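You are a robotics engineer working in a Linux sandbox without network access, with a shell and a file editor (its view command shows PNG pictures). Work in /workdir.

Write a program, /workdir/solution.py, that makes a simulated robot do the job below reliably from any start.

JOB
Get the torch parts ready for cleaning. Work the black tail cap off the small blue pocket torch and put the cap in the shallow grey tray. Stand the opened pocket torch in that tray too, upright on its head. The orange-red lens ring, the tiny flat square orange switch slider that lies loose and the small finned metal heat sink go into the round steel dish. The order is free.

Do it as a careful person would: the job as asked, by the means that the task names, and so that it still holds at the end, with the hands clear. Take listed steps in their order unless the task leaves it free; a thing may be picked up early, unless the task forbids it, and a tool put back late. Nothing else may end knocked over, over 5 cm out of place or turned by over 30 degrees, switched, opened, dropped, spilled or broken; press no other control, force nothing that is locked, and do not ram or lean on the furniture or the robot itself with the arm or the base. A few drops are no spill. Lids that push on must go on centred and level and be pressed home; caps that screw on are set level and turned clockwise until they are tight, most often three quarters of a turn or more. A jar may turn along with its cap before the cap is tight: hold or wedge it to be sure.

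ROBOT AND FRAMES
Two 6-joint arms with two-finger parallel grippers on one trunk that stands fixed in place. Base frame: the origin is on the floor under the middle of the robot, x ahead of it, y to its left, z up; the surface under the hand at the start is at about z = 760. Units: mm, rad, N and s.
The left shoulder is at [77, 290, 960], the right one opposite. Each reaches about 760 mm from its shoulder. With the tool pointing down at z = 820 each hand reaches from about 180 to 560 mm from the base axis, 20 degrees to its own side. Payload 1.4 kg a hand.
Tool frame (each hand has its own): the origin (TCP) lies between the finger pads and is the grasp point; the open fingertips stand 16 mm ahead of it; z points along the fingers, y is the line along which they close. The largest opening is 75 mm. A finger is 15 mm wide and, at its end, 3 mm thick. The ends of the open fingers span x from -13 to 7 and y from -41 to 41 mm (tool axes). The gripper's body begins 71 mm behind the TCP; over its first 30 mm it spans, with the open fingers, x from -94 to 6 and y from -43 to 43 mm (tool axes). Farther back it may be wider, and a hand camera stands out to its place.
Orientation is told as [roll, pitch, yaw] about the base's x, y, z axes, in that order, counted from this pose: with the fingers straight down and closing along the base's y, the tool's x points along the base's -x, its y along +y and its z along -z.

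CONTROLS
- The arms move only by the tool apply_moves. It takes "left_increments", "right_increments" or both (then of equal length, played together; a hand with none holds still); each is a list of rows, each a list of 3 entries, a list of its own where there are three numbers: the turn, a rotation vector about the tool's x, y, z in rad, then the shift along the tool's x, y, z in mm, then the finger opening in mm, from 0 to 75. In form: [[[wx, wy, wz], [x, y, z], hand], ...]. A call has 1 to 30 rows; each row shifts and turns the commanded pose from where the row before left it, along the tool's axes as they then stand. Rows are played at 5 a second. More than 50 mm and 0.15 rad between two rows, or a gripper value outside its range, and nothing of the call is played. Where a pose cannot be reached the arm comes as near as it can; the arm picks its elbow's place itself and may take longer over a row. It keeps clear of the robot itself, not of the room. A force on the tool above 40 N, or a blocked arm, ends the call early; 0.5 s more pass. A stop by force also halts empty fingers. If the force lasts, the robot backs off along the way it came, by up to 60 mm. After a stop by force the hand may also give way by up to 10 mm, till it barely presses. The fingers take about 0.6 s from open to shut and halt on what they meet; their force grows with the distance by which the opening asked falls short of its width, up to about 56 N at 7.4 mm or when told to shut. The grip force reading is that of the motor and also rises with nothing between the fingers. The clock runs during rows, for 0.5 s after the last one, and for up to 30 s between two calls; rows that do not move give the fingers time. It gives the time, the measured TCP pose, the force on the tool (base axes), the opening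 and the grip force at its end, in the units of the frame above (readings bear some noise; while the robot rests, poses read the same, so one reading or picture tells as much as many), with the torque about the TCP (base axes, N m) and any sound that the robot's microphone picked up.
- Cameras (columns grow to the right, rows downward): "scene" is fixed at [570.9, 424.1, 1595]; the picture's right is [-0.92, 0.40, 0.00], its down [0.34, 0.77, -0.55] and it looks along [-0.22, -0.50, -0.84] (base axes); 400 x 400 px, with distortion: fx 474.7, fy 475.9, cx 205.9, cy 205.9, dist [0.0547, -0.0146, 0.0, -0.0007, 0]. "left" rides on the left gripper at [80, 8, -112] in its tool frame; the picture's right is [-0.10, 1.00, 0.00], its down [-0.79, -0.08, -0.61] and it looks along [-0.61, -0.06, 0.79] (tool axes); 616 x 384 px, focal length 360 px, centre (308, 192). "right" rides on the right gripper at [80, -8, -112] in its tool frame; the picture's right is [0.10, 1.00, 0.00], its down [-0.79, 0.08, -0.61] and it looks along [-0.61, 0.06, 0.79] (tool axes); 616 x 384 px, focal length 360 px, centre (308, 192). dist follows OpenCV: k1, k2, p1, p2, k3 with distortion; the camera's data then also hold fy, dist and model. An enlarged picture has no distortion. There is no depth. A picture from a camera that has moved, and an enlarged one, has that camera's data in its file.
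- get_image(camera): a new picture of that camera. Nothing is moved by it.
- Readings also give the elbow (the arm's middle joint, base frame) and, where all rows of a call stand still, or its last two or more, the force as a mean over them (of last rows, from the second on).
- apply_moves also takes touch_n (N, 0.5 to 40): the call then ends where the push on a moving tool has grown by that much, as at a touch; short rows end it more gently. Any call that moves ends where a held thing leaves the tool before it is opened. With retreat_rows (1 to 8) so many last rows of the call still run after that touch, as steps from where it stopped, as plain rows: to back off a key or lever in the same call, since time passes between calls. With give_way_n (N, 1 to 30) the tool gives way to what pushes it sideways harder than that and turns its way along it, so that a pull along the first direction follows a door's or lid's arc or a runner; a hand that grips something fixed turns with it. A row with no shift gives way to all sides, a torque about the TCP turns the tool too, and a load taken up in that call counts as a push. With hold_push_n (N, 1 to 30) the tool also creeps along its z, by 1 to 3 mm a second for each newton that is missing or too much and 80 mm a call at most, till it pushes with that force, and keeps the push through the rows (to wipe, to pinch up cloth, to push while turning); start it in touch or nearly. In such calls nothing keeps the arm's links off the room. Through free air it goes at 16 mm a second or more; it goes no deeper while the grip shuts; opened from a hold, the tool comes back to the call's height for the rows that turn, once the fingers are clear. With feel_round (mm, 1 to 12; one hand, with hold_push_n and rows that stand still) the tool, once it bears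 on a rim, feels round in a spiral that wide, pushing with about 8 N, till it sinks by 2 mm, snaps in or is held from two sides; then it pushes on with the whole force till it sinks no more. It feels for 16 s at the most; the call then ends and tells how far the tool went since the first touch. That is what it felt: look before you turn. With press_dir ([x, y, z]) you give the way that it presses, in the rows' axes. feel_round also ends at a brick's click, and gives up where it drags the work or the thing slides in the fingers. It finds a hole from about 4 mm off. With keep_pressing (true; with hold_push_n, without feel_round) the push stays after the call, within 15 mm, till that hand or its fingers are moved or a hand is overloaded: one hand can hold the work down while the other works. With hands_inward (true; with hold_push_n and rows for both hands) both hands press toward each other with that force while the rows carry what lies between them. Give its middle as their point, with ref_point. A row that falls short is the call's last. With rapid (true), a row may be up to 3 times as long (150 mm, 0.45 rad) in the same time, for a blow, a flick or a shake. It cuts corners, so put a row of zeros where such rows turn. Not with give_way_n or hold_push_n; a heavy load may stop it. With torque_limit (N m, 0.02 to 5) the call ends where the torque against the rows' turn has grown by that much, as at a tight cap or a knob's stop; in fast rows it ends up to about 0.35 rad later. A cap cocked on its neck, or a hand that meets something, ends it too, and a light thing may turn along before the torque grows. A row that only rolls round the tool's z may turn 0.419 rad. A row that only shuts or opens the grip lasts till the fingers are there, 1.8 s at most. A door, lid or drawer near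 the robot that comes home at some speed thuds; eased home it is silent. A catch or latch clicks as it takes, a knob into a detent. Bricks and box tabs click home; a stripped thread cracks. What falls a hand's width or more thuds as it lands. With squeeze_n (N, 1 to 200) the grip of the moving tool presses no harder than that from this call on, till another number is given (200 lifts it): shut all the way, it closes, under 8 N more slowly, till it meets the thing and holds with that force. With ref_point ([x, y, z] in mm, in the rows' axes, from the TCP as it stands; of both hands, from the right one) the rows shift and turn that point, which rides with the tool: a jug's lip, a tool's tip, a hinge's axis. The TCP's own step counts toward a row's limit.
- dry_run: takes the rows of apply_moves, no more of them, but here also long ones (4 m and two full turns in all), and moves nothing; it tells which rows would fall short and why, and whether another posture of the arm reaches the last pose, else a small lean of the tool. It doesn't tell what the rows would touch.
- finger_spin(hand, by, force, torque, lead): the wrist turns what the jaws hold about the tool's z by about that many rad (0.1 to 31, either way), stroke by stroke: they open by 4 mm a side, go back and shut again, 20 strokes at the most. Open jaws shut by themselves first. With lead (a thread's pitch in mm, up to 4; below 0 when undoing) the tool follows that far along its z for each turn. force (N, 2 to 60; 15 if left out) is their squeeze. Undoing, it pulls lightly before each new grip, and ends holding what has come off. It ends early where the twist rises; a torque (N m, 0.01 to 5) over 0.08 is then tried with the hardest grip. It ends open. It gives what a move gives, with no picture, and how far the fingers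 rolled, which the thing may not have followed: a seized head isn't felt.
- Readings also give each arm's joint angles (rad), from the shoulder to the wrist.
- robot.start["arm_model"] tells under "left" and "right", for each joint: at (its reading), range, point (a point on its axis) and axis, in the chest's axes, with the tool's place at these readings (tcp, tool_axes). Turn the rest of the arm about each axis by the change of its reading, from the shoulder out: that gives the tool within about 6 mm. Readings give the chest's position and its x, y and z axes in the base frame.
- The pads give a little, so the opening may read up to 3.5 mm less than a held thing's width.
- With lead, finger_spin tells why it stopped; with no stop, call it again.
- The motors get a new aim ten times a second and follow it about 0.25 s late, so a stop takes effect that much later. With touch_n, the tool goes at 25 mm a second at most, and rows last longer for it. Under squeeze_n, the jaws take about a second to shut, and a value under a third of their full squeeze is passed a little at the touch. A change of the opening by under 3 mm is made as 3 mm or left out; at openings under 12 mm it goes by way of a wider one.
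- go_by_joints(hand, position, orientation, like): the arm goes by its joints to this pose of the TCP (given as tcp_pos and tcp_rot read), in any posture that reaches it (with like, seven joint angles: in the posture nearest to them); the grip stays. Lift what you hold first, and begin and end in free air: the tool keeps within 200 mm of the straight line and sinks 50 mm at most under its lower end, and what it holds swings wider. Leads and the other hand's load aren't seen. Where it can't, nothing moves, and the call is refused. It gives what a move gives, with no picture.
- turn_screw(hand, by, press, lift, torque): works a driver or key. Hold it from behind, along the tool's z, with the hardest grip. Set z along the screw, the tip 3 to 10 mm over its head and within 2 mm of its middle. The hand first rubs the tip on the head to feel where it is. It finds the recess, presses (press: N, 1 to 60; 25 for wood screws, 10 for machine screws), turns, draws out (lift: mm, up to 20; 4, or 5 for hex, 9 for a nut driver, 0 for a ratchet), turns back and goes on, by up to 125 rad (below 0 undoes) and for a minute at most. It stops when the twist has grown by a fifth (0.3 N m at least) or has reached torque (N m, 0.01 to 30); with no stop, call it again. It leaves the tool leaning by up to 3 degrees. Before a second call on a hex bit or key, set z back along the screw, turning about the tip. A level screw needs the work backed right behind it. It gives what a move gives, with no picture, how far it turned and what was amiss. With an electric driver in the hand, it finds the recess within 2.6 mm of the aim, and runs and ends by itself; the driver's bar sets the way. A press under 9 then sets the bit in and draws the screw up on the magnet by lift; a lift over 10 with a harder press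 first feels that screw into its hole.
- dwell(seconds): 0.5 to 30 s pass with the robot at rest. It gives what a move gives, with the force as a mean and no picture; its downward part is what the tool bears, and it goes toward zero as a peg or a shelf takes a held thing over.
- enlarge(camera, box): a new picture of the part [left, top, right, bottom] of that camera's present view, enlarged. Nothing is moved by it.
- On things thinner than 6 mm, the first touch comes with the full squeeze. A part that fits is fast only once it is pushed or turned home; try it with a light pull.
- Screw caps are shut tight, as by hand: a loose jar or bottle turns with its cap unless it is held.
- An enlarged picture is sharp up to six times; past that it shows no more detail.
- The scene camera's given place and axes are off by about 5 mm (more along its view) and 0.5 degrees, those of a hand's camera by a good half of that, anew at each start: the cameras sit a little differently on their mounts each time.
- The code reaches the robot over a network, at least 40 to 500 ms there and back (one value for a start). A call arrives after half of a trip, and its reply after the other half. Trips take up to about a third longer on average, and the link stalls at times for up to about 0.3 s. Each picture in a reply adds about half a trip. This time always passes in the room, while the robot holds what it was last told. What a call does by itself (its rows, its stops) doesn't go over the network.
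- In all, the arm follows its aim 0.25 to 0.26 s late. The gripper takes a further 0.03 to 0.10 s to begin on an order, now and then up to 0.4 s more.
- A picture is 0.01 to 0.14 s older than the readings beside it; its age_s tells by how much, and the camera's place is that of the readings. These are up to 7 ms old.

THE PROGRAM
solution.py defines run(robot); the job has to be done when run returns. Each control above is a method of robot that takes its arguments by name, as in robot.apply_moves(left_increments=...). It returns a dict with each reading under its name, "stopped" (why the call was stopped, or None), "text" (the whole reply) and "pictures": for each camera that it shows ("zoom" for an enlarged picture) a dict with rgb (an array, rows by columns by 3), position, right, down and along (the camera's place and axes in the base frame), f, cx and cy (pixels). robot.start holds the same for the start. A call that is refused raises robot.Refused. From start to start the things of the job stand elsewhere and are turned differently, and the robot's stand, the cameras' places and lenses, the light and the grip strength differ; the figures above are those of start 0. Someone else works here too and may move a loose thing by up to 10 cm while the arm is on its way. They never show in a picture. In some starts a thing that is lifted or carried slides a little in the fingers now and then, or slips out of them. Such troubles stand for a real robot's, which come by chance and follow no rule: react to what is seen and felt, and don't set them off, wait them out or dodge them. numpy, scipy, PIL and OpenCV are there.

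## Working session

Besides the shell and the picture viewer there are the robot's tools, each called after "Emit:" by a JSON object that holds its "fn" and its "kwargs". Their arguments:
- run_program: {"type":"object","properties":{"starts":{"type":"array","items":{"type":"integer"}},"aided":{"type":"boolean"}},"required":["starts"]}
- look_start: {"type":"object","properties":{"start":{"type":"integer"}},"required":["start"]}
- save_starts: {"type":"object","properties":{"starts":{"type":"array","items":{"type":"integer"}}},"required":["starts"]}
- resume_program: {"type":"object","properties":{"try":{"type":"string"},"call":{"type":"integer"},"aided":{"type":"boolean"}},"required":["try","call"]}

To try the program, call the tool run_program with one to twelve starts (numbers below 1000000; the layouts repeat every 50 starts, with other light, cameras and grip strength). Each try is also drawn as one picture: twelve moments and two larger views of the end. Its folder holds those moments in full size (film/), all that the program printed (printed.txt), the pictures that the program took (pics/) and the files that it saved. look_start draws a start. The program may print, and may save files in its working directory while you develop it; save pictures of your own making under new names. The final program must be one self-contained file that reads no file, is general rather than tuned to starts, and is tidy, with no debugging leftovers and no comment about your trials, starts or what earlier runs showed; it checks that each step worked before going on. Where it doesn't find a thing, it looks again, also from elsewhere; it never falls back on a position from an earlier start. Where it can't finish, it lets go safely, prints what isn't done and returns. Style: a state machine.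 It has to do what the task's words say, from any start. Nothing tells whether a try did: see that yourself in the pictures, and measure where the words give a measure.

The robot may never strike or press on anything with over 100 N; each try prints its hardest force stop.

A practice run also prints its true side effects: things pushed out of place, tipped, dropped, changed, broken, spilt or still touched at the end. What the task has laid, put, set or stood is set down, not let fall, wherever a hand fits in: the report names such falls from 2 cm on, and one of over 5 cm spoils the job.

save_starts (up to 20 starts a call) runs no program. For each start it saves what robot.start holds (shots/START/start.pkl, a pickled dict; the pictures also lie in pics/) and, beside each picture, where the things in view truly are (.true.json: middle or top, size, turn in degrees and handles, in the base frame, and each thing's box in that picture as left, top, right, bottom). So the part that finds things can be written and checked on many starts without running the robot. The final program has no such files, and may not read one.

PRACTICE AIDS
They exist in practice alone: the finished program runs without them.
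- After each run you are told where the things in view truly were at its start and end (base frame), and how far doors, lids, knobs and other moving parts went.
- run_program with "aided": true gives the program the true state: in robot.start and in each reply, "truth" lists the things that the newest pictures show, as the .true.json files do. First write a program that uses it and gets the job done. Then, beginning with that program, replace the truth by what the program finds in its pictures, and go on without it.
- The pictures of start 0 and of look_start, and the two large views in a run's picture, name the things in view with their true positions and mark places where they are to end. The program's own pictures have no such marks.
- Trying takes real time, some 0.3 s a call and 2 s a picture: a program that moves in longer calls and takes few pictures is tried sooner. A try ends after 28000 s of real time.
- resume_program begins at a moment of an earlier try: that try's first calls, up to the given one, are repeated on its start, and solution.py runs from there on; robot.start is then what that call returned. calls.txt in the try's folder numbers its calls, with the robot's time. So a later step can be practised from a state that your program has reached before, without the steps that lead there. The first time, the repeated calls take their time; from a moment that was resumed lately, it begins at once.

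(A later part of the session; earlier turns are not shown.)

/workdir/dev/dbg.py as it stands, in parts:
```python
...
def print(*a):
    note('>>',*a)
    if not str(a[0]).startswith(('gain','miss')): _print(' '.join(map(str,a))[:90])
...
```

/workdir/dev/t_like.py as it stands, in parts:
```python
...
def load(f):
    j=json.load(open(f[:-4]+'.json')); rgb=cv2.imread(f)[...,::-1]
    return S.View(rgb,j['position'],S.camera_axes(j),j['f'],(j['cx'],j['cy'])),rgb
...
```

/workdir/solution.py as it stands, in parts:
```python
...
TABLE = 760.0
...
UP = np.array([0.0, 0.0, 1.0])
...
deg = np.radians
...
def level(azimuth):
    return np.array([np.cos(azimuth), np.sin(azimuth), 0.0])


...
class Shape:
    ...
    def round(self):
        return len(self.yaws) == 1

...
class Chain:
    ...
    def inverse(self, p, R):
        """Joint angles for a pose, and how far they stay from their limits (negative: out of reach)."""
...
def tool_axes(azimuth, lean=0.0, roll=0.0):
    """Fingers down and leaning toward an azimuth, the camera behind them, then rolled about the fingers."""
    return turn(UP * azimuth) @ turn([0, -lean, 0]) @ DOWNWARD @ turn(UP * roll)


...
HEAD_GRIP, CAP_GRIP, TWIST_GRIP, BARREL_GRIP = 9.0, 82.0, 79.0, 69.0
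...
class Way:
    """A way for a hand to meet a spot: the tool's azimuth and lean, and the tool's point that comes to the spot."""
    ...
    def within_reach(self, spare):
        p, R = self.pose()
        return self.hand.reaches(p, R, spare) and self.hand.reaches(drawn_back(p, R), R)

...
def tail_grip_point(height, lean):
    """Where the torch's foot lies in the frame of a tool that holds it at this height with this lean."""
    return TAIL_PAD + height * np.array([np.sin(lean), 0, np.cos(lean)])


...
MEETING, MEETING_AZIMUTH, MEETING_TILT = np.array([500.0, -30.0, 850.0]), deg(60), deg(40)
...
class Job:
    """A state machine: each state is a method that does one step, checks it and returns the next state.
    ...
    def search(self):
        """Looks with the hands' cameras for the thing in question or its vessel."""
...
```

View /tmp/a.png

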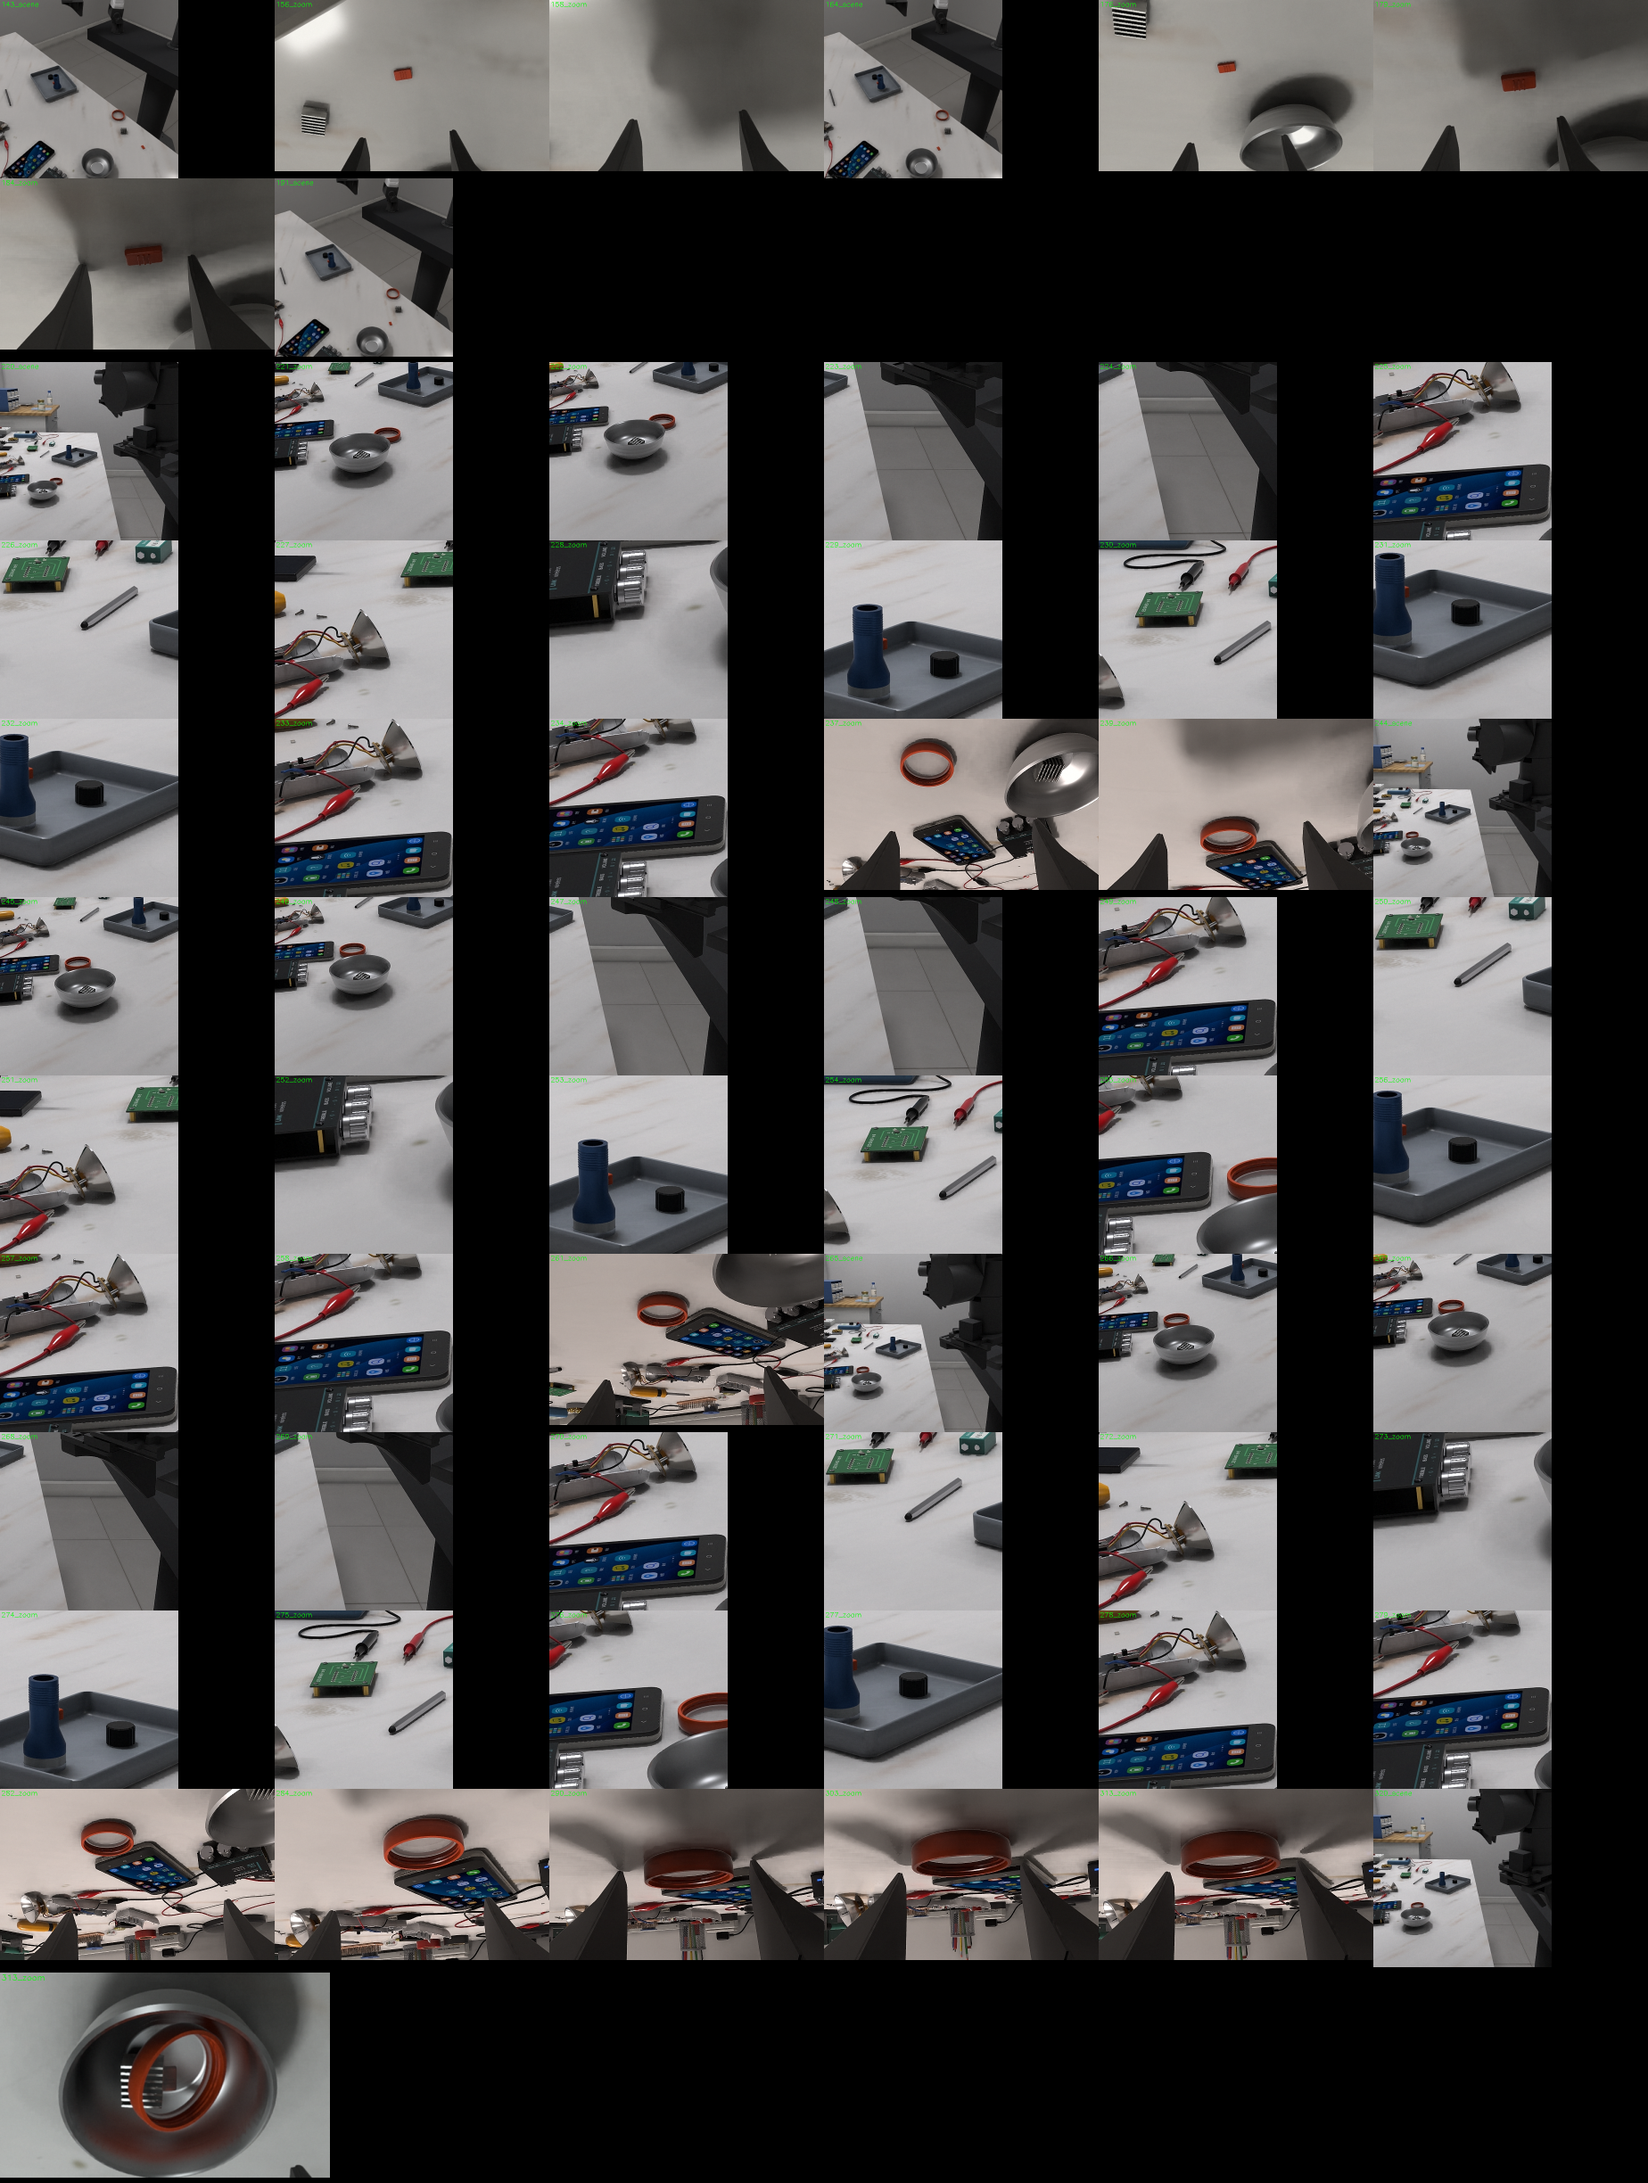

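```bash
cd /workdir/dev; cat > t_reach.py <<'EOF'
import sys,pickle,glob,re; sys.path.insert(0,'/workdir')
from solution import *
class R: start=pickle.load(open('/workdir/shots/120/start.pkl','rb')); Refused=KeyError
j=Job(R); h=j.right
for lean in range(40,71,5):
    out=[]
    for spare in (12,28,45):
        r=600
        while Way(h,h.chain.base+level(0.4)*r+UP*TABLE,0.4,deg(lean),tail_grip_point(CAP_GRIP,deg(lean)),75,0).within_reach(spare): r+=4
        out.append(r-4)
    Rm=tool_axes(MEETING_AZIMUTH,MEETING_TILT+deg(lean)); p=MEETING-Rm@tail_grip_point(CAP_GRIP,deg(lean))
    print(lean,out,'meeting margin %.2f'%h.chain.inverse(p,Rm)[1],'after back %.2f'%h.chain.inverse(p-Rm[:,2]*65,Rm)[1],(p+np.array([96,0,-130])@Rm.T).round())
from collections import Counter
C=Counter()
for f in sorted(glob.glob('/workdir/runs/0[1-3]*/trace.txt')):
    if int(f.split('/')[3][:3])<18: continue
    for blk in open(f).read().split('== ')[1:]:
        if blk.startswith('take switch'):
            m=re.search(r'az (-?\d+) (-?\d+) lean (\d+).*\((\d+), ',blk)
            if m and 'not where' not in blk: C[m.group(4),'side>45' if abs(int(m.group(2)))>45 else '','miss' if 'shut to' in blk else 'ok']+=1
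print(sorted(C.items()))
EOF
python3 t_reach.py
```

```text
40 [640, 624, 608] meeting margin 0.61 after back 0.55 [ 399. -206.  839.]
45 [660, 644, 628] meeting margin 0.38 after back 0.36 [ 402. -200.  826.]
50 [680, 664, 644] meeting margin 0.15 after back 0.04 [ 406. -193.  814.]
55 [696, 680, 664] meeting margin -0.08 after back -0.26 [ 411. -185.  802.]
60 [712, 696, 680] meeting margin -0.29 after back -0.54 [ 416. -176.  792.]
65 [728, 712, 692] meeting margin -0.48 after back -0.76 [ 421. -166.  782.]
70 [740, 724, 704] meeting margin -0.65 after back -0.93 [ 427. -156.  774.]
[(('14', '', 'ok'), 14), (('14', 'side>45', 'ok'), 1), (('9', '', 'ok'), 37), (('9', 'side>45', 'ok'), 7)]
```

Emit:
{"fn": "save_starts", "kwargs": {"starts": [40,41,42]}}

```text
shots/40: start.pkl, pics/000_scene.true.json, pics/000_right.true.json, pics/000_left.true.json
shots/41: start.pkl, pics/000_scene.true.json, pics/000_right.true.json, pics/000_left.true.json
shots/42: start.pkl, pics/000_scene.true.json, pics/000_right.true.json, pics/000_left.true.json
```

```bash
cd /workdir && md5sum solution.py dev/v033.py && wc -l solution.py dev/p*.py && cat dev/final.sh dev/b.sh
```

```text
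cb496da45eaecad94b08f48479f47a2b  solution.py
cb496da45eaecad94b08f48479f47a2b  dev/v033.py
  1820 solution.py
   103 dev/p0_head.py
   584 dev/p1_view.py
   291 dev/p2_hand.py
   137 dev/p3_scene.py
   145 dev/p4_plan.py
   557 dev/p5_job.py
     6 dev/path.py
  3643 total
cd /workdir/dev; python3 - <<'PY'
import glob
parts=[open(f).read().strip('\n') for f in sorted(glob.glob('p[0-5]_*.py'))]
open('../solution.py','w').write('\n\n\n'.join(parts)+'\n')
PY
python3 -m py_compile ../solution.py
cd /workdir/dev; cat p[0-5]_*.py dbg.py $1 > ../solution.py; python3 -m py_compile ../solution.py
```

```bash
cd /workdir/dev && cat p4_plan.py
```

```text
# ---------------------------------------------------------------- choosing how the hand comes in

def filled(corners):
    """Points spread through the hull of these corners."""
    return np.vstack([np.linspace(a, b, 9) for i, a in enumerate(corners) for b in corners[:i]])


FINGER_POINTS = filled(Hand.FINGER)
BODY_POINTS = np.vstack([filled(np.array([[x, y, -71.0] for x in (-94, 6) for y in (-60, 60)])),
                         filled(np.array([[x, y, z] for x in (60, 96) for y in (-22, 22) for z in (-130.0, -96.0)]))])
TOE = np.array([Fingertips.CORNER, 0.0, Fingertips.END])

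# Heights on the torch's axis, and the tool's points that are brought there.
HEAD_GRIP, CAP_GRIP, TWIST_GRIP, BARREL_GRIP = 9.0, 82.0, 79.0, 69.0
HEAD_PAD, TAIL_PAD, TWIST_PAD = np.array([-4.0, 0, 4]), np.array([-3.0, 0, 5]), np.array([-1.0, 0, 16])

# How a resting thing is taken: the tool's azimuth counted from the thing's own, the width that the fingers meet,
# the point of the thing's floor where they meet it, and by how much they turn it as they shut.
Grip = namedtuple("Grip", "twist width anchor skew", defaults=(np.zeros(3), 0.0))


class Way:
    """A way for a hand to meet a spot: the tool's azimuth and lean, and the tool's point that comes to the spot."""

    def __init__(self, hand, spot, azimuth, lean, point, opening, cost, grip=None):
        self.hand, self.spot, self.azimuth, self.lean, self.point = hand, spot, azimuth, lean, point
        self.opening, self.cost, self.grip = opening, cost, grip

    def pose(self):
        R = tool_axes(self.azimuth, self.lean)
        return self.spot - R @ self.point, R

    def is_like(self, other):
        return (self.hand is other.hand and flat_distance(self.spot, other.spot) < 35
                and abs(wrapped(self.azimuth - other.azimuth)) < deg(20))

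    def within_reach(self, spare):
        p, R = self.pose()
        return self.hand.reaches(p, R, spare) and self.hand.reaches(drawn_back(p, R), R)

    def clearance(self, obstacles):
        """The least gap to other things. A load comes straight down, an empty hand along its fingers."""
        p, R = self.pose()
        finger = FINGER_POINTS + [0, self.opening / 2, 0]
        points = np.vstack([finger, finger * [1, -1, 1], BODY_POINTS])
        if self.hand.load and not self.grip:
            points = np.vstack([points, self.hand.held.place(self.hand.load.hull)])
        else:
            points = np.vstack([points - UP * back for back in (0, 12, 25, 45, 70)])
        lowest = (p + BODY_POINTS @ R.T)[:, 2].min() - TABLE
        return min([lowest] + [shape.gaps(fit.local(p + points @ R.T)).min() for shape, fit in obstacles])

    def catches(self, obstacles):
        """Whether the fingers would take another thing along as they shut."""
        p, R = self.pose()
        tips = np.array([[5, y, 14] for y in np.arange(-self.opening / 2, self.opening / 2, 2.0)])
        return any(shape.gaps(fit.local(p + tips @ R.T)).min() < 0.5 for shape, fit in obstacles)


def best_way(ways, obstacles):
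    """The cheapest way, with a price on coming near other things or the end of the arm's reach. None if none goes."""
    best, best_cost = None, np.inf
    for way in sorted(ways, key=lambda w: w.cost):
        if way.cost >= best_cost:
            break
        cost = way.cost + 0.3 * max(16 - way.clearance(obstacles), 0) ** 2
        if way.grip and way.catches(obstacles):
            cost += 400
        for spare, price in ((12, 80), (28, 18), (45, 0)):
            if cost + price < best_cost and way.within_reach(spare):
                best, best_cost = way, cost + price
    return best


def tail_grip_point(height, lean):
    """Where the torch's foot lies in the frame of a tool that holds it at this height with this lean."""
    return TAIL_PAD + height * np.array([np.sin(lean), 0, np.cos(lean)])


def toe_point(lean):
    """Where a low thing's foot lies in the frame of a tool whose fingertips stand on the table beside it."""
    return TOE + 5 * np.cos(2 * lean) * np.array([-np.cos(lean), 0, np.sin(lean)])


def ways_to_tail(hand, torch, fit, cost):
    """Ways to take the standing torch by its upper end."""
    height = CAP_GRIP if torch.capped else BARREL_GRIP
    return [Way(hand, fit.p, hand.azimuth(fit.p) + deg(side), deg(lean), tail_grip_point(height, deg(lean)),
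                Hand.OPEN, cost + abs(lean - 28) + abs(side) / 3, Grip(0.0, 24.5, UP * height))
            for lean in range(20, 46, 5) for side in range(-45, 46, 15)]


def ways_to_pinch(hand, fit, grips, leans, best_lean, cost):
    """Ways to take a low thing with the fingertips on the table."""
    ways = []
    for grip in grips:
        spot = fit.place(grip.anchor)
        ahead = hand.azimuth(spot)
        side = wrapped(fit.yaw + grip.twist - ahead)
        for lean, room in product(leans, (25, 15) if abs(side) < deg(112) else ()):
            opening = min(grip.width + room + 40 * abs(grip.skew), Hand.OPEN)
            price = abs(lean - best_lean) + 8 * abs(side) + 40 * abs(grip.skew) + grip.width - room / 2
            ways.append(Way(hand, spot, ahead + side, deg(lean), toe_point(deg(lean)), opening, cost + price, grip))
    return ways


def ways_to_take(hands, form, fit):
    """Ways to take a resting thing. The first of the hands is the one that should have it."""
    leans, ways = range(10, 51, 5), []
    for hand, cost in zip(hands, (0, 100)):
        if isinstance(form, Torch):
            ways += ways_to_tail(hand, form, fit, cost)
        elif isinstance(form.thing, Torch):
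            head, barrel = form.posture.place(np.outer([HEAD_GRIP, form.thing.top - 19], UP)) * [1, 1, 0]
            across = [Grip(deg(end - skew), 25.5, barrel, deg(skew)) for end in (0, 180) for skew in range(-45, 46, 15)]
            ways += ways_to_pinch(hand, fit, across, leans, 28, 130 + cost / 5)
            far_off = [Grip(deg(-skew), 35.0, head, deg(skew)) for skew in range(-45, 46, 15)]
            ways += ways_to_pinch(hand, fit, far_off, (40, 45, 50), 40, 250)
            if hand.side == "left":
                ways += ways_to_pinch(hand, fit, [Grip(0.0, 35.0, head)], (0, 5, 10, 15), 0, 0)
        else:
            twists = deg(np.arange(0, 360, 15 if form.round else 90))
            grips = [Grip(twist, np.ptp(form.hull @ level(twist + np.pi / 2))) for twist in twists]
            ways += ways_to_pinch(hand, fit, grips, leans, 14, cost)
    return ways


def ways_to_put(hand, spots, leans, best_lean, room, sides=(-30, 0, 30)):
    """Ways to set the load down at these spots, which are given with their costs. Angles are in degrees."""
    points = {lean: hand.resting_point(tool_axes(0, deg(lean))) for lean in leans}
    return [Way(hand, spot, hand.azimuth(spot) + deg(side), deg(lean), points[lean],
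                min(hand.load_width + room, Hand.OPEN), cost + abs(lean - best_lean) + abs(side) / 3)
            for (spot, cost), lean, side in product(spots, leans, sides)]


def viewing_pose(hand, place, azimuth, ahead):
    """A pose, as upright as the arm allows, that aims the fingers so many mm short of a place on the table."""
    for lean in deg(np.arange(5, 51, 5)):
        R = tool_axes(azimuth, lean)
        p = drawn_back(place - R @ [-ahead, 0, 0], R, CRUISE + 20)
        if hand.reaches(p, R, 35):
            return p, R
    raise Trouble(f"out of the {hand.side} arm's reach")
```

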